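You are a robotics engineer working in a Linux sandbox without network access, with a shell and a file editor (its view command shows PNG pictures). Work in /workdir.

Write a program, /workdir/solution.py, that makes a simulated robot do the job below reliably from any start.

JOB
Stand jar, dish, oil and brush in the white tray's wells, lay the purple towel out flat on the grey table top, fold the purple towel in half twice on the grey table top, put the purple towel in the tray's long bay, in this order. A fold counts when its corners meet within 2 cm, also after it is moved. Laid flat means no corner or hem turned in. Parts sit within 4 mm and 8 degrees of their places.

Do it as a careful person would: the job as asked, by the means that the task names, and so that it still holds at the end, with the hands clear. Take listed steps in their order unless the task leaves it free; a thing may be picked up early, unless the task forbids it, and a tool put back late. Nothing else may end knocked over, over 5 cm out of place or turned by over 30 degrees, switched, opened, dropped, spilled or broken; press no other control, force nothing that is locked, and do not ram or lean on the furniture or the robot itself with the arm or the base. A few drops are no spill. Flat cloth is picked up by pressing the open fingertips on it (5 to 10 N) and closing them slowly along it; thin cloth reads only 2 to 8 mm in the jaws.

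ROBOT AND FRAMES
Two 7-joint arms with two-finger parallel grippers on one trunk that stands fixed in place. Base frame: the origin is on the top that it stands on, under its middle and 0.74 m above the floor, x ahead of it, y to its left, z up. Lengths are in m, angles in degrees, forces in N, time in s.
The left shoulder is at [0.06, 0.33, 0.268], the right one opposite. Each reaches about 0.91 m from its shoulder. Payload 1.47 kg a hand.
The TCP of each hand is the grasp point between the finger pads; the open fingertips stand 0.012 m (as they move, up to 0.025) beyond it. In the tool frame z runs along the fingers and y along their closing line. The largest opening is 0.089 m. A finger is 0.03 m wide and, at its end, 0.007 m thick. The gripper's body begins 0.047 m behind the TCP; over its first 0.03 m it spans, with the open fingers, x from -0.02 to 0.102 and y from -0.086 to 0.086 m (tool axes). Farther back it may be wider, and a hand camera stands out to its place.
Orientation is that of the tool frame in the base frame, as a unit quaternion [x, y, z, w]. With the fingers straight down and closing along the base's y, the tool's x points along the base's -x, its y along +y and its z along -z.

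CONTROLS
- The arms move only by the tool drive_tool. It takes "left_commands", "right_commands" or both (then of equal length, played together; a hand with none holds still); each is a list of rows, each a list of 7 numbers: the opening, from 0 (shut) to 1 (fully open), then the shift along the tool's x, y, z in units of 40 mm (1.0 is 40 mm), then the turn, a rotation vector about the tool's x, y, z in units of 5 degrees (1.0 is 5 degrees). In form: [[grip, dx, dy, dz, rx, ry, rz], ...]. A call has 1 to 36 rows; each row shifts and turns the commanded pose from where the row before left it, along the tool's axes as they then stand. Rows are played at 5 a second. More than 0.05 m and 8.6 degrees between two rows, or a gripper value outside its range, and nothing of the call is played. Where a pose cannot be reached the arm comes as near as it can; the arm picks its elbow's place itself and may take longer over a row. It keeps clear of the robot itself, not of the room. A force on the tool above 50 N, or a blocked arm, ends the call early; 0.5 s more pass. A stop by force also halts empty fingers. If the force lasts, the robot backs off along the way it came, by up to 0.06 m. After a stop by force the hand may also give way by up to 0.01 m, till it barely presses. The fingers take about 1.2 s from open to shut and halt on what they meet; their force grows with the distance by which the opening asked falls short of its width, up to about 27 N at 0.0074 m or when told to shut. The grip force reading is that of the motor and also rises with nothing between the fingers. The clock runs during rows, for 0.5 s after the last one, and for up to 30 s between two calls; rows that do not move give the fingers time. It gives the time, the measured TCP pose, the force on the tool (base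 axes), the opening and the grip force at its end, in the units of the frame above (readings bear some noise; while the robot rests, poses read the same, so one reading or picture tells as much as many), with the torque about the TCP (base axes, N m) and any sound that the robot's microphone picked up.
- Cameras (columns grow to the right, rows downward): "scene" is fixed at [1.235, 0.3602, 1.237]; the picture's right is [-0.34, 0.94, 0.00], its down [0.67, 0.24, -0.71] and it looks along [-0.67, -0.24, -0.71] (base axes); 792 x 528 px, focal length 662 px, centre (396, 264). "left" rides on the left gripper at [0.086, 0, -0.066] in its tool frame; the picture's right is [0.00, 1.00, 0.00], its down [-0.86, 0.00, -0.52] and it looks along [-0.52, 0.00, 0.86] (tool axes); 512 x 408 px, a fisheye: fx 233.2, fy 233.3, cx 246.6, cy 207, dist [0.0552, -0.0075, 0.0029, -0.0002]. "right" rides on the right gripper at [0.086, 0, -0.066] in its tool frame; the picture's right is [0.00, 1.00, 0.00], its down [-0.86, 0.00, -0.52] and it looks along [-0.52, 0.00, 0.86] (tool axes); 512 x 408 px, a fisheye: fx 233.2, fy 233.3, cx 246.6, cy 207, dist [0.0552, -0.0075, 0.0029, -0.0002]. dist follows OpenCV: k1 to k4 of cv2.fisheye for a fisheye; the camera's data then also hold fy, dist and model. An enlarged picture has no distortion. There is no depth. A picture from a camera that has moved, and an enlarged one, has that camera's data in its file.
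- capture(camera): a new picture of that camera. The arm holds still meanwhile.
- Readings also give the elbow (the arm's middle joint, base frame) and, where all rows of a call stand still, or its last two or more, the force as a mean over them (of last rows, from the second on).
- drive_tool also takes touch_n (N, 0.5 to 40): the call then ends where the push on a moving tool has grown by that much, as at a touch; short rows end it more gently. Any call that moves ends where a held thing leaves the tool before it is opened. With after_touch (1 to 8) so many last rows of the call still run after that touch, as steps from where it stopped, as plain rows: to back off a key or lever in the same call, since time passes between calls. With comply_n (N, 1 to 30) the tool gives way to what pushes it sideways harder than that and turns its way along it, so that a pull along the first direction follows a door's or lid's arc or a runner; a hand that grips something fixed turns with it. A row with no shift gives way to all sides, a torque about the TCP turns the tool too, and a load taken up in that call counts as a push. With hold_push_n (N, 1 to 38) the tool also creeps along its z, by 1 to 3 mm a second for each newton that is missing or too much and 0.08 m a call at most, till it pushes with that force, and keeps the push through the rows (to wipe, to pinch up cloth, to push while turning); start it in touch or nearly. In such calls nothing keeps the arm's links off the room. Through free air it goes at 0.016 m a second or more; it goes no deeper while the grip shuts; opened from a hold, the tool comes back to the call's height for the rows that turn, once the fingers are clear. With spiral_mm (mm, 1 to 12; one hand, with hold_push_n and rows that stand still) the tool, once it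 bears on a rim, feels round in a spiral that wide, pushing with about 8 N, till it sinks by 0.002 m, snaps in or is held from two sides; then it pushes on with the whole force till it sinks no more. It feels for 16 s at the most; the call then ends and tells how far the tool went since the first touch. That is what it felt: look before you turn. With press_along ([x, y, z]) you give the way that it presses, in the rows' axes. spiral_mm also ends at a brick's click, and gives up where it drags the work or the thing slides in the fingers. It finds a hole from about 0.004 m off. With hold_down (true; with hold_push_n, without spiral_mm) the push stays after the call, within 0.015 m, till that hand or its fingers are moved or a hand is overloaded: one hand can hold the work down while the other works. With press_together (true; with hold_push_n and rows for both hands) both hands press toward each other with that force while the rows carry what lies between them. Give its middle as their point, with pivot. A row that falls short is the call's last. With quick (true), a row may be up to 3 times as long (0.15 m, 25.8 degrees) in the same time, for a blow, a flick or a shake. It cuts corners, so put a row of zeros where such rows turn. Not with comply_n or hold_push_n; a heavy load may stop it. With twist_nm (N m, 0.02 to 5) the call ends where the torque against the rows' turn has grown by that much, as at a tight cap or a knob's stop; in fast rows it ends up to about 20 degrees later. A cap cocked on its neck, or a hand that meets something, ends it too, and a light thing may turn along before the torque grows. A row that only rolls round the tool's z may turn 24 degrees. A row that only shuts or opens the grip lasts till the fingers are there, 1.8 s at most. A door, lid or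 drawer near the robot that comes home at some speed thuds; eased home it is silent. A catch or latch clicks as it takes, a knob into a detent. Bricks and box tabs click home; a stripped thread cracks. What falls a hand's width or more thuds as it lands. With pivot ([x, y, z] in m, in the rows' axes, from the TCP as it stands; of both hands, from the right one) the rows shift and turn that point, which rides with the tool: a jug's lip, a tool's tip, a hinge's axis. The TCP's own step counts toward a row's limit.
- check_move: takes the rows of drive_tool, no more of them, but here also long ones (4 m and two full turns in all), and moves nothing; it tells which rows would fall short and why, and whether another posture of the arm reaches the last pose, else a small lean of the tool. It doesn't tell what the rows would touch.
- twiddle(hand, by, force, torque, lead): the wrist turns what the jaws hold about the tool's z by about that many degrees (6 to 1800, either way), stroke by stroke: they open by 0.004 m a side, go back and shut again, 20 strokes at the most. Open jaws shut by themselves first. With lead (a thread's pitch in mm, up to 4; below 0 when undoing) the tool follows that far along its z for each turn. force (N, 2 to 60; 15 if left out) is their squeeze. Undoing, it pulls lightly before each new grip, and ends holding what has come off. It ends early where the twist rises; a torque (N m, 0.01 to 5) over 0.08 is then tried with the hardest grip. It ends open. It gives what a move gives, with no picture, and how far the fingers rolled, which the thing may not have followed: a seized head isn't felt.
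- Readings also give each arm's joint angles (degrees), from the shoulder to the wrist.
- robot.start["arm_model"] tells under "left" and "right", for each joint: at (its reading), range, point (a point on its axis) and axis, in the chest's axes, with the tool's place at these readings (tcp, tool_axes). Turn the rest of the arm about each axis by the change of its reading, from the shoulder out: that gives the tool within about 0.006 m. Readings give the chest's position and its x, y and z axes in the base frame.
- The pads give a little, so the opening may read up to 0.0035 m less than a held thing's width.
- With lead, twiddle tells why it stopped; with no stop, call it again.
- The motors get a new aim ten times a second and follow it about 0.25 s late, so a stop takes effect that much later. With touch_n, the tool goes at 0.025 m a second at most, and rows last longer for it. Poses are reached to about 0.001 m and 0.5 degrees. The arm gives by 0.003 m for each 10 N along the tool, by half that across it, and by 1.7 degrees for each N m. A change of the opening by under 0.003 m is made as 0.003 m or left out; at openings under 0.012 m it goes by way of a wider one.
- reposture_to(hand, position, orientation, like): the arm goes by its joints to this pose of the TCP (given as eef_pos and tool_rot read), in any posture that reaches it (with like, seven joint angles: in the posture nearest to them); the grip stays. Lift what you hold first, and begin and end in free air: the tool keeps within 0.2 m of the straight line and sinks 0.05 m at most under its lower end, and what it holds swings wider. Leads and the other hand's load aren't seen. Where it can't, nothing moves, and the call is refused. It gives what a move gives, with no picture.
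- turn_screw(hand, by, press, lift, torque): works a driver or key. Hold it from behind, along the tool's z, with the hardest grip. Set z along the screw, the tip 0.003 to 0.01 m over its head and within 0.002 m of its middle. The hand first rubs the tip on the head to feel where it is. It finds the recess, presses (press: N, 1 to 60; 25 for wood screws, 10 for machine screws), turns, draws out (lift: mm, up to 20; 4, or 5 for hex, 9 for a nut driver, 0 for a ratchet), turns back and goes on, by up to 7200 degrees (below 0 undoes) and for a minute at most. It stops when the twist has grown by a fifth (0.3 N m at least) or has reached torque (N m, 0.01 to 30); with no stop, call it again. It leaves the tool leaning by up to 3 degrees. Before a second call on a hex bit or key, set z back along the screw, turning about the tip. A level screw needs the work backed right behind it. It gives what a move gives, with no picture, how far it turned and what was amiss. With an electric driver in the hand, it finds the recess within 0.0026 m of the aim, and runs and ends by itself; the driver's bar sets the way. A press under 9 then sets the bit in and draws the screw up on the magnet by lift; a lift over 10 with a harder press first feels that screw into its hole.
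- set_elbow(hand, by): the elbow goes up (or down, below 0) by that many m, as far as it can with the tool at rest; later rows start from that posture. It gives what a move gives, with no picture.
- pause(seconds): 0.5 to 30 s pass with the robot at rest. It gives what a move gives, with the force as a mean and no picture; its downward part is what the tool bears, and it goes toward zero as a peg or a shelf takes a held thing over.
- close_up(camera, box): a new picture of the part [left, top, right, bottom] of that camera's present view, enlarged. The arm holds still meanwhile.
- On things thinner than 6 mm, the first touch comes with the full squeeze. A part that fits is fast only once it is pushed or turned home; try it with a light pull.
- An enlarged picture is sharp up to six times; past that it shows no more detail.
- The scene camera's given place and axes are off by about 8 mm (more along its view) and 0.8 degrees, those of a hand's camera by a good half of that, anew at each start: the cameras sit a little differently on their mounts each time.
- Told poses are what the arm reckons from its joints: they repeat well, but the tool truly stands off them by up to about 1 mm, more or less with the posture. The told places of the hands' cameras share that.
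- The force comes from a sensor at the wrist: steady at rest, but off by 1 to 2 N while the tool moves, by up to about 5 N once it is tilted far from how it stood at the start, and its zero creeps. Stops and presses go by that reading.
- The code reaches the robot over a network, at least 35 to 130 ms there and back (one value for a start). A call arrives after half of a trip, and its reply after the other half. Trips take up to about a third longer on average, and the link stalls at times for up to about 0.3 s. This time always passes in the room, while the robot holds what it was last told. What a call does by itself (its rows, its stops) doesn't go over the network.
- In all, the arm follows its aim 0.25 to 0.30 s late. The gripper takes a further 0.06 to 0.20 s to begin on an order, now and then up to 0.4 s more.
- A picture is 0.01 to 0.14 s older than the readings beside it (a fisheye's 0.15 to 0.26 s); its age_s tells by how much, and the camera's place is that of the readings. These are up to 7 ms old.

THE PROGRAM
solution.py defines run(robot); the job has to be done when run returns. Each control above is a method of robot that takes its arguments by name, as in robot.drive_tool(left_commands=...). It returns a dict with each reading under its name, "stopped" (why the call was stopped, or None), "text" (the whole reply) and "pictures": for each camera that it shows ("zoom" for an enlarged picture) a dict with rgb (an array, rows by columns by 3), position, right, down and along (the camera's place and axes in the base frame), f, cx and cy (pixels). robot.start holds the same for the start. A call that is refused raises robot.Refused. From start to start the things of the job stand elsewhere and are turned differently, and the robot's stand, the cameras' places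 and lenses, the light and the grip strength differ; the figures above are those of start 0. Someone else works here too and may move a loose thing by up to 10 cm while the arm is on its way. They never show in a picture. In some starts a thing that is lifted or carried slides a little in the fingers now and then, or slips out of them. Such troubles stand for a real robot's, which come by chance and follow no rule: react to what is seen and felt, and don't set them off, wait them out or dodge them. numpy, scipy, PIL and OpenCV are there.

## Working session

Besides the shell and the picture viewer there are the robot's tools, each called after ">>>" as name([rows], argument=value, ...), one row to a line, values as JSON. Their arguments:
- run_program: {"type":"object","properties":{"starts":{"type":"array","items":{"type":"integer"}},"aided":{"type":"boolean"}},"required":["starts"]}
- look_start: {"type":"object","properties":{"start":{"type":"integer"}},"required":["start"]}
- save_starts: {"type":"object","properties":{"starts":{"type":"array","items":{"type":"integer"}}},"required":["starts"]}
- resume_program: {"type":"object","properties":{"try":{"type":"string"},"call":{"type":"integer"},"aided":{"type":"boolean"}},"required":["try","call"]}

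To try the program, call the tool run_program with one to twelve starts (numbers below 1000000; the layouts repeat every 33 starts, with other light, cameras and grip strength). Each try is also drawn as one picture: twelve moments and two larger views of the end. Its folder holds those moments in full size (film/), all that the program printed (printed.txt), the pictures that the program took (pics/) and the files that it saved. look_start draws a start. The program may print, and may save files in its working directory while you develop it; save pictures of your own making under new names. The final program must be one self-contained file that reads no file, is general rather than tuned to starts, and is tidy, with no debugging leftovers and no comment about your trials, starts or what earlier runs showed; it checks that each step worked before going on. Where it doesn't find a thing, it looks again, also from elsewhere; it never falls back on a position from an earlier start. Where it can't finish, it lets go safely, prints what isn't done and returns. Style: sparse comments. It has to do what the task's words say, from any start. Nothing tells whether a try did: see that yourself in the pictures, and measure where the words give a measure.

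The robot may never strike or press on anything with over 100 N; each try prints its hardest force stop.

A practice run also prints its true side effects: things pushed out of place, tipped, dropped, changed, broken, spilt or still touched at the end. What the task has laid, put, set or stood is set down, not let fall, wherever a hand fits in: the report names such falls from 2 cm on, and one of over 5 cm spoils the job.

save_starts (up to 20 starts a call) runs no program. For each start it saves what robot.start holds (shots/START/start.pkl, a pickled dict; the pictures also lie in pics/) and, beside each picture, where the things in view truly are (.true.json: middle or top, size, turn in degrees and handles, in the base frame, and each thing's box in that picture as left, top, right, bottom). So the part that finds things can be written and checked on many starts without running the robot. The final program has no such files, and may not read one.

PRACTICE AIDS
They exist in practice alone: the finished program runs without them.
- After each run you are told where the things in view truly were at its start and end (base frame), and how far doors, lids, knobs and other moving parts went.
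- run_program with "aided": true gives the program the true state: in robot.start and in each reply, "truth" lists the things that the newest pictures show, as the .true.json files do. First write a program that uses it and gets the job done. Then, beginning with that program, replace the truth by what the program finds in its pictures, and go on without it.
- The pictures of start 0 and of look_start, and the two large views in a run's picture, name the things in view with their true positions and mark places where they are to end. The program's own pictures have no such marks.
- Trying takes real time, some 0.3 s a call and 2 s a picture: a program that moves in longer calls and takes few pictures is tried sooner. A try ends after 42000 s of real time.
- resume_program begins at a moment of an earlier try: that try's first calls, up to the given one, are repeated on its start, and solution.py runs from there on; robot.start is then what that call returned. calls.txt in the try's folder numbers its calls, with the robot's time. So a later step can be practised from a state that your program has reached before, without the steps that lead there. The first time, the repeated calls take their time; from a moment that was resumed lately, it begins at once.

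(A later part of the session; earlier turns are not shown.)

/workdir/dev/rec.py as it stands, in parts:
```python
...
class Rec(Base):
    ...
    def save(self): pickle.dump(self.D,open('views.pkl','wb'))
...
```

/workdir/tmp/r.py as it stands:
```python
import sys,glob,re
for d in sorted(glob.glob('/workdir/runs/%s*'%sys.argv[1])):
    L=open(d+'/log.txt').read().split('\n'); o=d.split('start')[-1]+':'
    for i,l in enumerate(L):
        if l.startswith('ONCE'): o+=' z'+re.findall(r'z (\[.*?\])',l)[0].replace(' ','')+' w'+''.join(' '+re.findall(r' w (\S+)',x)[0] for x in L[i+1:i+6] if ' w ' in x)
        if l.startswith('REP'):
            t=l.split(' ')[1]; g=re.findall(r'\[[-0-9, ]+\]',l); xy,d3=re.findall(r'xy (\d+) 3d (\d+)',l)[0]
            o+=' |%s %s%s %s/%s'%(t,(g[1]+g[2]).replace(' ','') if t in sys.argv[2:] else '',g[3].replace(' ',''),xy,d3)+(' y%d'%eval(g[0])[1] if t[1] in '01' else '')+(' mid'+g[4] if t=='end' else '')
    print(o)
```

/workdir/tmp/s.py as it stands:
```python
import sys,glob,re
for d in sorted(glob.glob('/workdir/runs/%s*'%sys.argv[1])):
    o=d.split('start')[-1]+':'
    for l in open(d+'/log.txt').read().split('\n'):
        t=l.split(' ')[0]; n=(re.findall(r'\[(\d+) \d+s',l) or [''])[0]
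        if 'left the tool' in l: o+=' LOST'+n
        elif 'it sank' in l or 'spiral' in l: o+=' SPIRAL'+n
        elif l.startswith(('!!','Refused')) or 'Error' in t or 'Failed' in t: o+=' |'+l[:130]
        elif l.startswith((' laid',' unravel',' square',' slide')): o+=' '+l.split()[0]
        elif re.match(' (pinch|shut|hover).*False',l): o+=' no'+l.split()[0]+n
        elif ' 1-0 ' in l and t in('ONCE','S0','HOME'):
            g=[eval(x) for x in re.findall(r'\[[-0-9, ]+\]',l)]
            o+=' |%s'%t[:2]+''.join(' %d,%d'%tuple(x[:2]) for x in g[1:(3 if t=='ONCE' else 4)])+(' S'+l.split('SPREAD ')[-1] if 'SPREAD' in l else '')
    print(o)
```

>>> run_program(starts=[6,7,22,11,13,15,17,18], aided=true)

```text
start 6: the program ran to its end; ended at 1088 s after 584 calls; force stops 0; side effects: none; picture: runs/069_start6/film.png
truly, at the start (base frame, m): manicure tray middle [0.351, 0.305, 0.009], turned -156.0 degrees; hand cream jar middle [0.309, -0.33, 0.023], turned -167.0 degrees; dappen dish middle [0.208, -0.439, 0.019], turned -94.0 degrees; cuticle oil bottle middle [0.221, -0.29, 0.044], turned -7.0 degrees; dust brush middle [0.263, -0.44, 0.044], turned 95.0 degrees; purple towel middle [0.478, -0.366, 0.022], its own corners [[0.41, -0.28, 0.027], [0.609, -0.349, 0.004], [0.462, -0.478, 0.003], [0.486, -0.29, 0.007]], 27% lying open; grey table top top [0.225, -0.05, 0.0], turned 90.0 degrees; tray's long bay top [0.336, 0.338, 0.004], turned -156.0 degrees
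truly, at the end (base frame, m): manicure tray middle [0.352, 0.303, 0.009], turned -156.0 degrees; hand cream jar middle [0.466, 0.209, 0.023], turned 63.0 degrees; dappen dish middle [0.415, 0.186, 0.019], turned -162.0 degrees; cuticle oil bottle middle [0.374, 0.168, 0.042], turned -175.0 degrees; dust brush middle [0.337, 0.15, 0.042], turned -59.0 degrees; purple towel middle [0.332, 0.336, 0.016], its own corners [[0.355, 0.45, 0.026], [0.346, 0.454, 0.022], [0.342, 0.458, 0.013], [0.342, 0.453, 0.007]], 28% lying open; grey table top top [0.225, -0.05, 0.0], turned 90.0 degrees; tray's long bay top [0.337, 0.336, 0.004], turned -156.0 degrees; care board middle [0.254, -0.345, 0.003], turned 95.0 degrees

start 7: the program ran to its end; ended at 991 s after 548 calls; force stops 0; side effects: none; picture: runs/069_start7/film.png
truly, at the start (base frame, m): manicure tray middle [0.397, 0.309, 0.009], turned 33.0 degrees; hand cream jar middle [0.214, -0.238, 0.024], turned 135.0 degrees; dappen dish middle [0.239, -0.335, 0.021], turned 76.0 degrees; cuticle oil bottle middle [0.34, -0.42, 0.013], turned -91.0 degrees; dust brush middle [0.216, -0.474, 0.044], turned -154.0 degrees; purple towel middle [0.471, -0.399, 0.022], its own corners [[0.374, -0.348, 0.027], [0.585, -0.331, 0.004], [0.501, -0.508, 0.003], [0.448, -0.326, 0.007]], 27% lying open; grey table top top [0.225, -0.05, 0.0], turned 90.0 degrees; tray's long bay top [0.416, 0.278, 0.004], turned 33.0 degrees; care board middle [0.242, -0.37, 0.003], turned 91.0 degrees
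truly, at the end (base frame, m): manicure tray middle [0.397, 0.308, 0.009], turned 33.0 degrees; hand cream jar middle [0.27, 0.385, 0.023], turned -177.0 degrees; dappen dish middle [0.317, 0.416, 0.019], turned 119.0 degrees; cuticle oil bottle middle [0.355, 0.441, 0.042], turned -113.0 degrees; dust brush middle [0.387, 0.462, 0.042], turned -120.0 degrees; purple towel middle [0.422, 0.278, 0.016], its own corners [[0.43, 0.161, 0.027], [0.434, 0.158, 0.02], [0.433, 0.16, 0.013], [0.425, 0.163, 0.007]], 27% lying open; grey table top top [0.225, -0.05, 0.0], turned 90.0 degrees; tray's long bay top [0.417, 0.277, 0.004], turned 33.0 degrees; care board middle [0.242, -0.37, 0.003], turned 91.0 degrees

start 22: the program ran to its end; ended at 746 s after 483 calls; force stops 0; side effects: care brush on the floor; picture: runs/069_start22/film.png
truly, at the start (base frame, m): manicure tray middle [0.338, 0.302, 0.009], turned 4.0 degrees; hand cream jar middle [0.259, -0.338, 0.025], turned 126.0 degrees; dappen dish middle [0.215, -0.422, 0.018], turned -176.0 degrees; cuticle oil bottle middle [0.377, -0.452, 0.015], turned 94.0 degrees; dust brush middle [0.268, -0.475, 0.044], turned 0.0 degrees; purple towel middle [0.479, -0.397, 0.022], its own corners [[0.394, -0.327, 0.027], [0.604, -0.355, 0.004], [0.485, -0.51, 0.003], [0.471, -0.321, 0.007]], 27% lying open; grey table top top [0.225, -0.05, 0.0], turned 90.0 degrees; tray's long bay top [0.34, 0.267, 0.004], turned 4.0 degrees
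truly, at the end (base frame, m): manicure tray middle [0.399, 0.261, 0.009], turned 0.0 degrees; hand cream jar middle [0.335, 0.394, 0.023], turned 122.0 degrees; dappen dish middle [0.389, 0.394, 0.019], turned -172.0 degrees; cuticle oil bottle middle [0.434, 0.394, 0.042], turned 68.0 degrees; dust brush middle [1.674, -0.259, -0.727], turned -96.0 degrees; purple towel middle [0.479, -0.397, 0.022], its own corners [[0.394, -0.327, 0.028], [0.604, -0.355, 0.004], [0.485, -0.51, 0.003], [0.471, -0.321, 0.007]], 27% lying open; grey table top top [0.225, -0.05, 0.0], turned 90.0 degrees; tray's long bay top [0.399, 0.225, 0.004], turned 0.0 degrees; care board middle [0.279, -0.353, 0.003], turned 84.0 degrees
truly, parts that move: first divider vane turns from -36 (shut) to 36 (open) degrees: 0 at the start, 0 to 0 on the way, 0 at the end; fourth divider vane turns from -36 (shut) to 36 (open) degrees: 0 at the start, 0 to 0 on the way, 0 at the end; fifth divider vane turns from -36 (shut) to 36 (open) degrees: 0 at the start, 0 to 0 on the way, 0 at the end; third divider vane turns from -36 (shut) to 36 (open) degrees: 0 at the start, 0 to 0 on the way, 0 at the end; sixth divider vane turns from -36 (shut) to 36 (open) degrees: 0 at the start, 0 to 0 on the way, 0 at the end; second divider vane turns from -36 (shut) to 36 (open) degrees: 0 at the start, 0 to 0 on the way, 0 at the end; seventh divider vane turns from -36 (shut) to 36 (open) degrees: 0 at the start, 0 to 0 on the way, 0 at the end
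NOT DONE the left hand did not reach its place

start 11: the program ran to its end; ended at 1886 s after 858 calls; force stops 12, the hardest at 142 N; side effects: none; picture: runs/069_start11/film.png
truly, at the start (base frame, m): manicure tray middle [0.339, 0.3, 0.009], turned -110.0 degrees; hand cream jar middle [0.287, -0.246, 0.025], turned -173.0 degrees; dappen dish middle [0.237, -0.384, 0.021], turned -84.0 degrees; cuticle oil bottle middle [0.174, -0.322, 0.013], turned 94.0 degrees; dust brush middle [0.267, -0.531, 0.012], turned 13.0 degrees; purple towel middle [0.468, -0.441, 0.022], its own corners [[0.39, -0.364, 0.027], [0.596, -0.411, 0.004], [0.463, -0.554, 0.003], [0.468, -0.365, 0.007]], 27% lying open; grey table top top [0.225, -0.05, 0.0], turned 90.0 degrees; tray's long bay top [0.305, 0.312, 0.004], turned -110.0 degrees; care board middle [0.272, -0.368, 0.003], turned 91.0 degrees
truly, at the end (base frame, m): manicure tray middle [0.211, 0.145, 0.009], turned -4.0 degrees; hand cream jar middle [0.154, 0.283, 0.023], turned -120.0 degrees; dappen dish middle [0.21, 0.28, 0.019], turned -22.0 degrees; cuticle oil bottle middle [0.256, 0.275, 0.042], turned 157.0 degrees; dust brush middle [0.525, 0.457, 0.012], turned 176.0 degrees; purple towel middle [0.353, -0.155, 0.012], its own corners [[0.359, -0.269, 0.025], [0.36, -0.274, 0.014], [0.363, -0.277, 0.009], [0.356, -0.27, 0.003]], 27% lying open; grey table top top [0.225, -0.05, 0.0], turned 90.0 degrees; tray's long bay top [0.209, 0.109, 0.004], turned -4.0 degrees; care board middle [0.272, -0.368, 0.003], turned 91.0 degrees
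truly, parts that move: fifth divider vane turns from -36 (shut) to 36 (open) degrees: 0 at the start, 0 to 0 on the way, 0 at the end; fourth divider vane turns from -36 (shut) to 36 (open) degrees: 0 at the start, 0 to 0 on the way, 0 at the end; sixth divider vane turns from -36 (shut) to 36 (open) degrees: 0 at the start, 0 to 0 on the way, 0 at the end
NOT DONE the tray would not go to its place

start 13: the program ran to its end; ended at 1130 s after 641 calls; force stops 0; side effects: none; picture: runs/069_start13/film.png
truly, at the start (base frame, m): manicure tray middle [0.408, 0.282, 0.009], turned 33.0 degrees; hand cream jar middle [0.282, -0.257, 0.025], turned 111.0 degrees; dappen dish middle [0.325, -0.374, 0.02], turned 94.0 degrees; cuticle oil bottle middle [0.181, -0.234, 0.013], turned 77.0 degrees; dust brush middle [0.318, -0.489, 0.044], turned -75.0 degrees; purple towel middle [0.463, -0.408, 0.022], its own corners [[0.364, -0.361, 0.027], [0.573, -0.336, 0.004], [0.497, -0.516, 0.003], [0.437, -0.336, 0.007]], 27% lying open; grey table top top [0.225, -0.05, 0.0], turned 90.0 degrees; tray's long bay top [0.428, 0.252, 0.004], turned 33.0 degrees; care board middle [0.275, -0.377, 0.003], turned 95.0 degrees
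truly, at the end (base frame, m): manicure tray middle [0.41, 0.284, 0.009], turned 32.0 degrees; hand cream jar middle [0.282, 0.363, 0.023], turned 74.0 degrees; dappen dish middle [0.331, 0.393, 0.019], turned 111.0 degrees; cuticle oil bottle middle [0.369, 0.417, 0.042], turned 8.0 degrees; dust brush middle [0.402, 0.438, 0.042], turned -44.0 degrees; purple towel middle [0.428, 0.244, 0.016], its own corners [[0.414, 0.128, 0.023], [0.424, 0.119, 0.017], [0.422, 0.129, 0.012], [0.42, 0.131, 0.007]], 28% lying open; grey table top top [0.225, -0.05, 0.0], turned 90.0 degrees; tray's long bay top [0.429, 0.254, 0.004], turned 32.0 degrees; care board middle [0.275, -0.377, 0.003], turned 95.0 degrees

start 15: the program ran to its end; ended at 986 s after 567 calls; force stops 0; side effects: none; picture: runs/069_start15/film.png
truly, at the start (base frame, m): manicure tray middle [0.323, 0.262, 0.009], turned 1.0 degrees; hand cream jar middle [0.302, -0.238, 0.025], turned -2.0 degrees; dappen dish middle [0.233, -0.407, 0.019], turned -28.0 degrees; cuticle oil bottle middle [0.304, -0.319, 0.044], turned 120.0 degrees; dust brush middle [0.299, -0.478, 0.044], turned -168.0 degrees; purple towel middle [0.461, -0.337, 0.022], its own corners [[0.384, -0.26, 0.027], [0.589, -0.307, 0.004], [0.456, -0.45, 0.003], [0.461, -0.261, 0.007]], 27% lying open; grey table top top [0.225, -0.05, 0.0], turned 90.0 degrees; tray's long bay top [0.324, 0.226, 0.004], turned 1.0 degrees; care board middle [0.282, -0.358, 0.003], turned 100.0 degrees
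truly, at the end (base frame, m): manicure tray middle [0.324, 0.262, 0.009], turned 1.0 degrees; hand cream jar middle [0.259, 0.397, 0.023], turned 0.0 degrees; dappen dish middle [0.314, 0.397, 0.019], turned -35.0 degrees; cuticle oil bottle middle [0.36, 0.398, 0.042], turned 106.0 degrees; dust brush middle [0.399, 0.398, 0.042], turned 171.0 degrees; purple towel middle [0.329, 0.22, 0.016], its own corners [[0.273, 0.116, 0.027], [0.28, 0.108, 0.021], [0.278, 0.111, 0.013], [0.278, 0.117, 0.007]], 27% lying open; grey table top top [0.225, -0.05, 0.0], turned 90.0 degrees; tray's long bay top [0.324, 0.226, 0.004], turned 1.0 degrees; care board middle [0.282, -0.358, 0.003], turned 100.0 degrees

start 17: the program ran to its end; ended at 1258 s after 702 calls; force stops 0; side effects: none; picture: runs/069_start17/film.png
truly, at the start (base frame, m): manicure tray middle [0.388, 0.267, 0.009], turned -119.0 degrees; hand cream jar middle [0.237, -0.25, 0.025], turned 165.0 degrees; dappen dish middle [0.213, -0.384, 0.02], turned -5.0 degrees; cuticle oil bottle middle [0.353, -0.345, 0.013], turned -89.0 degrees; dust brush middle [0.349, -0.274, 0.012], turned -91.0 degrees; purple towel middle [0.475, -0.387, 0.022], its own corners [[0.388, -0.32, 0.025], [0.597, -0.339, 0.004], [0.486, -0.499, 0.003], [0.466, -0.314, 0.006]], 27% lying open; grey table top top [0.225, -0.05, 0.0], turned 90.0 degrees; tray's long bay top [0.356, 0.285, 0.004], turned -119.0 degrees; care board middle [0.265, -0.37, 0.003], turned 90.0 degrees
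truly, at the end (base frame, m): manicure tray middle [0.389, 0.268, 0.009], turned -118.0 degrees; hand cream jar middle [0.538, 0.263, 0.023], turned 68.0 degrees; dappen dish middle [0.511, 0.213, 0.019], turned -104.0 degrees; cuticle oil bottle middle [0.49, 0.173, 0.042], turned 102.0 degrees; dust brush middle [0.471, 0.138, 0.042], turned 95.0 degrees; purple towel middle [0.355, 0.284, 0.016], its own corners [[0.296, 0.389, 0.007], [0.283, 0.381, 0.013], [0.304, 0.392, 0.012], [0.306, 0.389, 0.026]], 28% lying open; grey table top top [0.225, -0.05, 0.0], turned 90.0 degrees; tray's long bay top [0.358, 0.285, 0.004], turned -118.0 degrees; care board middle [0.265, -0.37, 0.003], turned 90.0 degrees

start 18: the program ran to its end; ended at 1120 s after 607 calls; force stops 0; side effects: none; picture: runs/069_start18/film.png
truly, at the start (base frame, m): manicure tray middle [0.355, 0.313, 0.009], turned 155.0 degrees; hand cream jar middle [0.307, -0.345, 0.025], turned -40.0 degrees; dappen dish middle [0.311, -0.46, 0.021], turned -88.0 degrees; cuticle oil bottle middle [0.179, -0.325, 0.013], turned 88.0 degrees; dust brush middle [0.167, -0.514, 0.013], turned -31.0 degrees; purple towel middle [0.475, -0.412, 0.022], its own corners [[0.418, -0.318, 0.027], [0.606, -0.413, 0.004], [0.443, -0.521, 0.003], [0.493, -0.338, 0.007]], 27% lying open; grey table top top [0.225, -0.05, 0.0], turned 90.0 degrees; tray's long bay top [0.37, 0.346, 0.004], turned 155.0 degrees; care board middle [0.275, -0.367, 0.003], turned 87.0 degrees
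truly, at the end (base frame, m): manicure tray middle [0.355, 0.314, 0.009], turned 156.0 degrees; hand cream jar middle [0.36, 0.163, 0.023], turned 123.0 degrees; dappen dish middle [0.309, 0.187, 0.019], turned 44.0 degrees; cuticle oil bottle middle [0.268, 0.205, 0.042], turned 93.0 degrees; dust brush middle [0.231, 0.222, 0.042], turned 151.0 degrees; purple towel middle [0.376, 0.361, 0.016], its own corners [[0.465, 0.439, 0.027], [0.464, 0.445, 0.02], [0.46, 0.447, 0.013], [0.458, 0.444, 0.007]], 27% lying open; grey table top top [0.225, -0.05, 0.0], turned 90.0 degrees; tray's long bay top [0.37, 0.346, 0.004], turned 156.0 degrees; care board middle [0.275, -0.367, 0.003], turned 87.0 degrees
```

```bash
cd /workdir && python3 tmp/r.py 069 end; python3 tmp/s.py 069 | cut -c1-150
```

```text
11: z[3,21,14,3] w 11.6/5 10.4/2 |r0 [3,0,22] 9/22 y-184 |r1 [3,1,22] 10/22 y-270 |r2 [3,1,22] 10/22
13: z[3,20,15,3] w 13.5/13 12.7/12 |r0 [-1,-4,25] 13/25 y-185 |r1 [-1,-7,17] 14/18 y-185 |r2 [-3,-7,16] 14/18 |l0 [-4,2,16] 14/17 y138 |l1 [-5,1,16] 13/17 y136 |l2 [-6,1,16] 14/17 |end [2,-2,5][4,-12,10][-6,-3,16] 13/17 mid[-7, -7]
15: z[3,9,14,3] w 10.9/10 9.2/6 |r0 [-3,-4,22] 9/23 y-179 |r1 [-3,-7,20] 9/21 y-184 |r2 [-4,-6,20] 9/21 |l0 [-3,3,22] 13/22 y138 |l1 [-4,0,20] 10/20 y131 |l2 [-5,0,20] 11/21 |end [0,-6,6][2,-9,14][-5,-1,20] 11/21 mid[4, -6]
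17: z[3,8,15,3] w 12.0/6 10.9/2 |r0 [-2,15,23] 24/30 y-190 |r1 [-2,11,20] 22/25 y-191 |r2 [-3,11,20] 22/27 |l0 [-3,10,19] 25/28 y140 |l1 [-3,9,19] 24/27 y139 |l2 [-4,9,19] 25/28 |end [-13,-8,6][8,3,5][10,0,19] 24/28 mid[2, -2]
18: z[3,8,14,3] w 12.0/6 10.7/2 |r0 [-2,0,22] 7/22 y-191 |r1 [-2,-3,21] 7/21 y-193 |r2 [-2,-2,21] 7/21 |l0 [-5,5,20] 9/21 y134 |l1 [-7,2,20] 9/21 y108 |l2 [-9,2,21] 10/23 |end [2,3,6][6,1,13][7,-5,20] 9/22 mid[1, -15]
22:
6: z[3,9,16,3] w 11.2/3 10.6/2 |r0 [-5,3,21] 9/22 y-193 |r1 [-6,1,20] 8/21 y-194 |r2 [-7,1,21] 8/22 |l0 [-9,8,21] 15/24 y136 |l1 [-9,7,20] 14/23 y133 |l2 [-9,7,20] 14/23 |end [0,5,6][4,1,15][13,-3,19] 15/23 mid[5, -2]
7: z[3,9,13,3] w 11.6/5 10.4/3 |r0 [4,-5,23] 9/24 y-189 |r1 [5,-7,21] 9/23 y-190 |r2 [6,-7,21] 9/23 |l0 [4,-4,22] 10/23 y136 |l1 [3,-4,21] 10/22 y134 |l2 [4,-5,20] 10/21 |end [8,-3,6][9,-5,13][5,-2,20] 10/21 mid[5, -3]
11: LOST208 slide laid square |ON 0,-12 2,-9 |!! [517 969s 27m] drive_tool stopped in row 33 (left hand): the force on the tool passed its limit at 51
13: LOST90 noshut120 LOST170 slide laid |ON -1,-9 3,-5 |S0 2,-7 1,-6 -3,-7 S14 |HO 4,-13 1,-3 -7,1 S13
15: slide laid square |ON -1,-11 -3,-8 |S0 2,-3 -3,-8 -4,-6 S9
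17: noshut83 slide laid unravel laid slide slide slide slide laid |ON 12,-5 -8,-9 |S0 12,-5 -4,-4 3,-11 S22 |HO 13,-8 -2,-3 5,-9 S24
18: LOST92 slide laid |ON -5,-11 -2,-5 |S0 -3,-3 -2,-5 -2,-2 S7 |HO 3,-5 -1,-4 -8,2 S9
22: LOST220 |!! refused [304 519s 11m] reposture_to it found no way there; nothing moved |!! [306 522s 11m] drive_tool  ["left hand out of reach, appr
6: slide slide laid |ON -4,-12 -1,-6 |S0 3,-1 -3,-6 -7,1 S8 |HO 7,-7 -2,-5 -11,8 S15
7: slide laid |ON -3,-13 5,-7 |S0 -2,-1 4,-8 6,-7 S9 |HO 2,-5 5,-7 3,-4 S10
```

```bash
cd /workdir; grep -n "" runs/069_start22/log.txt | sed -n '/\[2[01][0-9] /,$p' | cut -c1-210 | head -42
```

```text
25:wells [209 395s 8m] [0.3997 0.261  0.3619] empty ['brush'] | oil e[1, 0, 0] tilt 0/0
26: hover True brush e[-2, 1, -1] tilt 0/0 0.38
27: shut [218 414s 8m] right brush True w 23.8 sc 32 hd -25 lean -8 pitch -8 dz -0.1
28:!! [220 420s 9m] drive_tool stopped in row 24 (right hand): the held thing left the tool; the commanded pose is now the measured one []
29: carried False [442, -61, 37] hd -25 miss [2, 0, 59] j [  6.  15.  28. 123.  -0.  48.  58.]
30:survey [232 434s 9m] [ 0.4441 -0.0611]
31:survey [241 444s 9m] [ 0.26 -0.38]
32:survey [250 457s 9m] [ 0.5  -0.36]
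33:survey [259 466s 10m] [ 0.3  -0.06]
34:survey [269 481s 10m] [0.52 0.05]
35:survey [278 490s 10m] [0.28 0.3 ]
36:survey [287 498s 10m] [0.52 0.38]
37:survey [297 508s 10m] [ 0.05 -0.56]
38:!! refused [304 519s 11m] reposture_to it found no way there; nothing moved
39:!! [306 522s 11m] drive_tool  ["left hand out of reach, approached as far as the arm can: row 8 (row 8: the arm would meet the robot's body; short by 0.005 m and 1.0 degrees)"]
40:!! failed [306 522s 11m] stand_things the left hand did not reach its place @ ['stand_things', 'fill_wells', 'find', 'survey', 'tagged', 'survey', 'look', 'travel', 'confirm']
41:tray [310 528s 11m] [0.3998 0.2596 0.2316] from None
42:survey [320 546s 11m] [ 0.4441 -0.0611]
43:survey [329 554s 11m] [ 0.26 -0.38]
44:survey [338 564s 11m] [ 0.5  -0.36]
45:survey [347 573s 12m] [ 0.3  -0.06]
46:survey [357 589s 12m] [0.52 0.05]
47:survey [366 598s 12m] [0.28 0.3 ]
48:survey [375 610s 12m] [0.52 0.38]
49:survey [385 623s 13m] [ 0.05 -0.56]
50:!! refused [392 632s 13m] reposture_to it found no way there; nothing moved
51:!! [394 635s 13m] drive_tool  ["left hand out of reach, approached as far as the arm can: row 8 (row 8: the arm would meet the robot's body; short by 0.005 m and 1.0 degrees)"]
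52:!! failed [394 635s 13m] stand_things the left hand did not reach its place @ ['stand_things', 'fill_wells', 'find', 'survey', 'tagged', 'survey', 'look', 'travel', 'confirm']
53:tray [398 642s 13m] [0.3994 0.2596 0.3286] from None
54:survey [408 656s 13m] [ 0.4441 -0.0611]
55:survey [417 666s 13m] [ 0.26 -0.38]
56:survey [426 677s 14m] [ 0.5  -0.36]
57:survey [435 687s 14m] [ 0.3  -0.06]
58:survey [445 698s 14m] [0.52 0.05]
59:survey [454 707s 14m] [0.28 0.3 ]
60:survey [463 718s 14m] [0.52 0.38]
61:survey [473 728s 15m] [ 0.05 -0.56]
62:!! refused [480 739s 15m] reposture_to it found no way there; nothing moved
63:!! [482 742s 15m] drive_tool  ["left hand out of reach, approached as far as the arm can: row 9 (row 9: the arm would meet the robot's body; short by 0.01 m and 2.0 degrees)"]
64:!! failed [482 742s 15m] stand_things the left hand did not reach its place @ ['stand_things', 'fill_wells', 'find', 'survey', 'tagged', 'survey', 'look', 'travel', 'confirm']
```

```bash
cd /workdir && sed -n '/^ONCE/,$p' runs/069_start11/log.txt | cut -c1-230 | head -32
```

```text
ONCE [446 833s 21m] z [3, 21, 14, 3] 1-0 [0, -12, 18] 2-3 [2, -9, 11] c0 [299, 229, 3] c3 [296, -190, 3]
 sharp right [299, -196] was [3, 4] true [1, 0, 14] [-1, 9, 3]
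 sharp right [295, 234] was [0, -8] true [2, -2, 3] [2, -14, 21]
 pinch [457 854s 22m] True right [330, 234] hd -180 w 11.6/5 dz 1
 moved cloth [459 861s 23m] True right w 10.4/2 miss [0, 0, -2]
outline [476 892s 24m]  cover 0.25 size [143, 211] sides [134, 199, 129, 201] dent 6 [0 e0]1.8 x2.3 x2.4 x2.4 | TRUE [[299, -184, 25], [297, -189, 14], [297, -193, 9], [296, -184, 3]] top 35 open 0.28 spread 9
outline [482 898s 24m]  cover 0.25 size [143, 212] sides [134, 201, 130, 203] dent 7 x2.0 [3 e0]2.1 x2.3 x2.7 | TRUE [[299, -184, 25], [297, -189, 14], [297, -193, 9], [296, -184, 3]] top 35 open 0.28 spread 9
REP r0 [296, -184, 3] [[1, -9, 6], [1, -5, 11], [3, 0, 22]] xy 9 3d 22 mid [508, -11]
REP r1 [356, -270, 3] [[7, -7, 6], [4, -4, 11], [3, 1, 22]] xy 10 3d 22 mid [576, -17]
REP r2 [356, -270, 3] [[7, -7, 6], [4, -4, 11], [3, 1, 22]] xy 10 3d 22 mid [576, -17]
outline [499 921s 25m]  cover 0.25 size [143, 209] sides [135, 197, 128, 203] dent 9 [0 e2]1.9 x2.0 x2.2 x2.2 | TRUE [[359, -269, 25], [360, -274, 14], [363, -277, 9], [356, -270, 3]] top 36 open 0.27 spread 10
outline [505 927s 25m]  cover 0.25 size [141, 210] sides [133, 199, 132, 204] dent 8 x2.0 x2.3 [0 e3]2.3 x2.5 | TRUE [[359, -269, 25], [360, -274, 14], [363, -277, 9], [356, -270, 3]] top 36 open 0.27 spread 10
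!! [517 969s 27m] drive_tool stopped in row 33 (left hand): the force on the tool passed its limit at 51 N (the readings are from after the []
!! [531 1007s 27m] drive_tool stopped in row 4 (left hand): the held thing left the tool; the commanded pose is now the measured one []
!! [544 1043s 28m] drive_tool stopped in row 35 (left hand): the held thing left the tool; the commanded pose is now the measured one []
!! [557 1080s 29m] drive_tool stopped in row 36 (left hand): the force on the tool passed its limit at 133 N (the readings are from after th []
!! [570 1118s 30m] drive_tool stopped in row 36 (left hand): the held thing left the tool; the commanded pose is now the measured one []
!! [583 1156s 31m] drive_tool stopped in row 36 (left hand): the held thing left the tool; the commanded pose is now the measured one []
!! [599 1198s 32m] drive_tool stopped in row 3 (left hand): the held thing left the tool; the commanded pose is now the measured one []
!! [611 1236s 32m] drive_tool stopped in row 12 (left hand): the force on the tool passed its limit at 50 N (the readings are from after the []
!! failed [613 1239s 32m] stow_towel the tray would not go to its place @ ['stow_towel', 'move_tray', 'tagged', 'move_tray']
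outline [621 1250s 33m]  cover 0.25 size [141, 210] sides [134, 200, 126, 203] dent 9 x2.0 [0 e3]2.1 x2.4 x2.4 | TRUE [[359, -269, 25], [360, -274, 14], [363, -277, 9], [356, -270, 3]] top 36 open 0.27 spread 10
outline [627 1256s 33m]  cover 0.25 size [141, 210] sides [135, 200, 130, 203] dent 7 x2.1 [0 e2]2.2 x2.3 x2.6 | TRUE [[359, -269, 25], [360, -274, 14], [363, -277, 9], [356, -270, 3]] top 36 open 0.27 spread 10
!! [638 1292s 33m] drive_tool stopped in row 36 (left hand): the held thing left the tool; the commanded pose is now the measured one []
!! [652 1330s 34m] drive_tool stopped in row 4 (left hand): the force on the tool passed its limit at 142 N (the readings are from after the []
!! [665 1368s 35m] drive_tool stopped in row 36 (left hand): the held thing left the tool; the commanded pose is now the measured one []
!! [678 1407s 36m] drive_tool stopped in row 36 (left hand): the held thing left the tool; the commanded pose is now the measured one []
!! [692 1445s 36m] drive_tool stopped in row 1 (left hand): the held thing left the tool; the commanded pose is now the measured one []
!! [705 1482s 37m] drive_tool stopped in row 36 (left hand): the force on the tool passed its limit at 51 N (the readings are from after the []
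!! [718 1520s 38m] drive_tool stopped in row 33 (left hand): the held thing left the tool; the commanded pose is now the measured one []
!! [731 1556s 38m] drive_tool stopped in row 28 (left hand): the force on the tool passed its limit at 57 N (the readings are from after the []
!! failed [733 1559s 38m] stow_towel the tray would not go to its place @ ['stow_towel', 'move_tray', 'tagged', 'move_tray']
```

```bash
cd /workdir && sed -n '/^ slide/,/^REP r0/p' runs/069_start17/log.txt | sed 's/ size \[[^]]*\]//; s/ top .*//; s/, /,/g' | grep -v "moved cloth.*True" | cut -c1-200; python3 - <<'E'
from PIL import Image
import glob
p=sorted(glob.glob('/workdir/runs/069_start11/film/*.png'))
W=Image.new('RGB',(1000,334))
for i,k in enumerate((8,11)): W.paste(Image.open(p[k]).convert('RGB').resize((500,334)),(i*500,0))
W.save('/workdir/tmp/zz.png'); print(p[8],p[11])
E
```

```text
 slide [-31,338] 25
outline [333 635s 14m]  cover 0.29 sides [157,92,219,213] dent 51 [1 e2]0.5 [2 e2]1.1 x3.3 [0 e14]3.7 x5.0 | TRUE [[344,-25,36],[574,11,3],[504,-158,3],[416,0,3]]
outline [339 642s 14m]  cover 0.29 sides [153,96,219,216] dent 51 [1 e3]0.9 [2 e3]1.5 x3.7 x4.0 x4.9 | TRUE [[344,-25,36],[574,11,3],[504,-158,3],[416,0,3]]
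 pinch [345 661s 15m] True left [553,-4] hd -138 w 6.7/11 dz -1
outline [353 672s 16m]  cover 0.38 sides [134,397,7,379] dent 82 [2 e2]1.2 x3.9 x4.0 x4.8 x6.2 | TRUE [[342,-27,39],[498,191,71],[513,-142,3],[412,5,3]]
 pinch [358 684s 16m] True right [507,-116] hd 99 w 4.8/28 dz -2
 taut True 0.378 [-0.2 -0.1  1.2] [-0.5  0.5 -0.3]
 laid 0.000
outline [373 707s 17m]  cover 0.21 sides [104,227,78,170] dent 37 x3.1 x3.7 [3 e11]3.9 [2 e7]4.5 x4.5 | TRUE [[325,-12,3],[369,-66,15],[417,-102,15],[310,-191,19]]
outline [379 713s 17m]  cover 0.20 sides [122,203,75,168] dent 34 x2.7 x2.8 [3 e7]3.8 x4.2 [2 e10]4.8 | TRUE [[325,-12,3],[369,-66,15],[417,-102,15],[310,-191,19]]
outline [385 721s 18m]  cover 0.21 sides [125,206,73,173] dent 36 x3.0 x3.0 x4.3 [2 e11]4.4 x5.3 | TRUE [[325,-12,3],[369,-66,15],[417,-102,15],[310,-191,19]]
 unravel
 pinch [390 732s 18m] True right [413,-187] hd 59 w 7.2/20 dz -0
outline [400 752s 19m]  cover 0.38 sides [178,228,102,318] dent 40 [0 e0]1.1 [2 e1]1.6 x1.6 x2.2 x4.3 | TRUE [[552,-287,3],[414,-106,3],[407,-86,6],[434,-298,3]]
 pinch [405 765s 20m] True left [391,-105] hd -128 w 2.4/28 dz 2
 taut True 0.385 [-0.1 -2.8  1.1] [-0.6  3.4 -0.2]
 laid 0.379
outline [422 794s 21m]  cover 0.80 sides [272,399,312,243] dent 28 [1 e2]0.8 [2 e1]1.2 [0 e1]1.3 x2.3 | TRUE [[498,-278,3],[628,-35,4],[273,154,3],[406,-33,3]]
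 slide [-4,82] -45
outline [435 816s 21m]  cover 0.81 sides [274,402,317,245] dent 31 [2 e2]0.7 [1 e3]0.8 [0 e2]1.3 x2.7 | TRUE [[456,-202,3],[608,31,4],[280,271,3],[393,68,3]]
 slide [7,-14] -45
outline [448 835s 22m]  cover 0.81 sides [264,417,310,228] dent 43 [1 e3]0.8 [2 e2]1.0 [0 e0]1.6 x2.4 x2.6 | TRUE [[446,-209,3],[635,-20,4],[320,259,3],[405,59,3]]
 slide [-18,-5] -45
outline [461 853s 22m]  cover 0.80 sides [267,414,299,242] dent 32 [1 e3]0.8 [2 e1]0.9 [0 e1]1.9 x2.7 | TRUE [[447,-215,3],[635,-21,4],[319,253,3],[408,55,3]]
 slide [-19,1] -45
outline [474 875s 23m]  cover 0.75 sides [267,394,290,239] dent 27 [1 e2]0.7 [0 e1]1.4 [2 e2]1.4 x2.3 | TRUE [[394,-215,3],[604,-46,4],[332,247,3],[401,28,3]]
 pinch [482 892s 24m] True left [352,230] hd -36 w 5.1/18 dz -2 right [587,-28] hd 127 w 4.0/28 dz -3
 taut True 0.376 [-0.3 -3.   0.9] [-0.8  3.  -0.2]
 laid 0.370
outline [499 922s 25m]  cover 0.99 sides [266,410,271,417] dent 12 [1 e2]0.9 [2 e4]1.1 [3 e1]1.4 [0 e0]1.4 | TRUE [[307,-192,3],[576,-182,8],[582,230,3],[307,229,3]]
FLAT [499 922s 25m]
 sharp right [302,-191] was [5,1] true [5,-1,3]
 sharp right [574,-181] was [-2,0] true [2,-1,8]
 sharp left [583,233] was [-5,-4] true [-1,-3,3]
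 sharp left [304,231] was [3,-4] true [3,-2,3]
 pinch [522 958s 26m] True left [583,209] hd -91 w 6.1/9 dz -2 right [575,-157] hd 89 w 5.1/9 dz -2
outline [536 982s 27m]  cover 0.50 sides [131,417,135,408] dent 10 [2 e4]1.1 x1.9 [0 e6]2.2 x2.3 | TRUE [[301,-191,3],[313,-196,8],[308,220,15],[316,229,3]]
ONCE [536 982s 27m] z [3,8,15,3] 1-0 [12,-5,5] 2-3 [-8,-9,12] c0 [303,-188,3] c3 [314,232,3]
 sharp right [297,-195] was [6,10] true [4,4,3] [16,-1,8]
 sharp right [305,229] was [0,-7] true [3,-9,15] [11,0,3]
 pinch [547 1002s 28m] True right [340,228] hd 179 w 12.0/6 dz -2
outline [566 1038s 29m]  cover 0.26 sides [139,195,138,196] dent 13 x1.5 x1.7 x1.9 [3 e4]2.7 | TRUE [[300,-190,3],[311,-195,8],[294,-182,8],[298,-175,26]]
outline [572 1044s 29m]  cover 0.26 sides [139,197,138,198] dent 12 x1.4 x1.7 x2.2 [2 e4]2.9 | TRUE [[300,-190,3],[311,-195,8],[294,-182,8],[298,-175,26]]
REP r0 [300,-190,3] [[11,-5,5],[-6,8,5],[-2,15,23]] xy 24 3d 30 mid [506,-9]
/workdir/runs/069_start11/film/08_1043s.png /workdir/runs/069_start11/film/11_1886s.png
```

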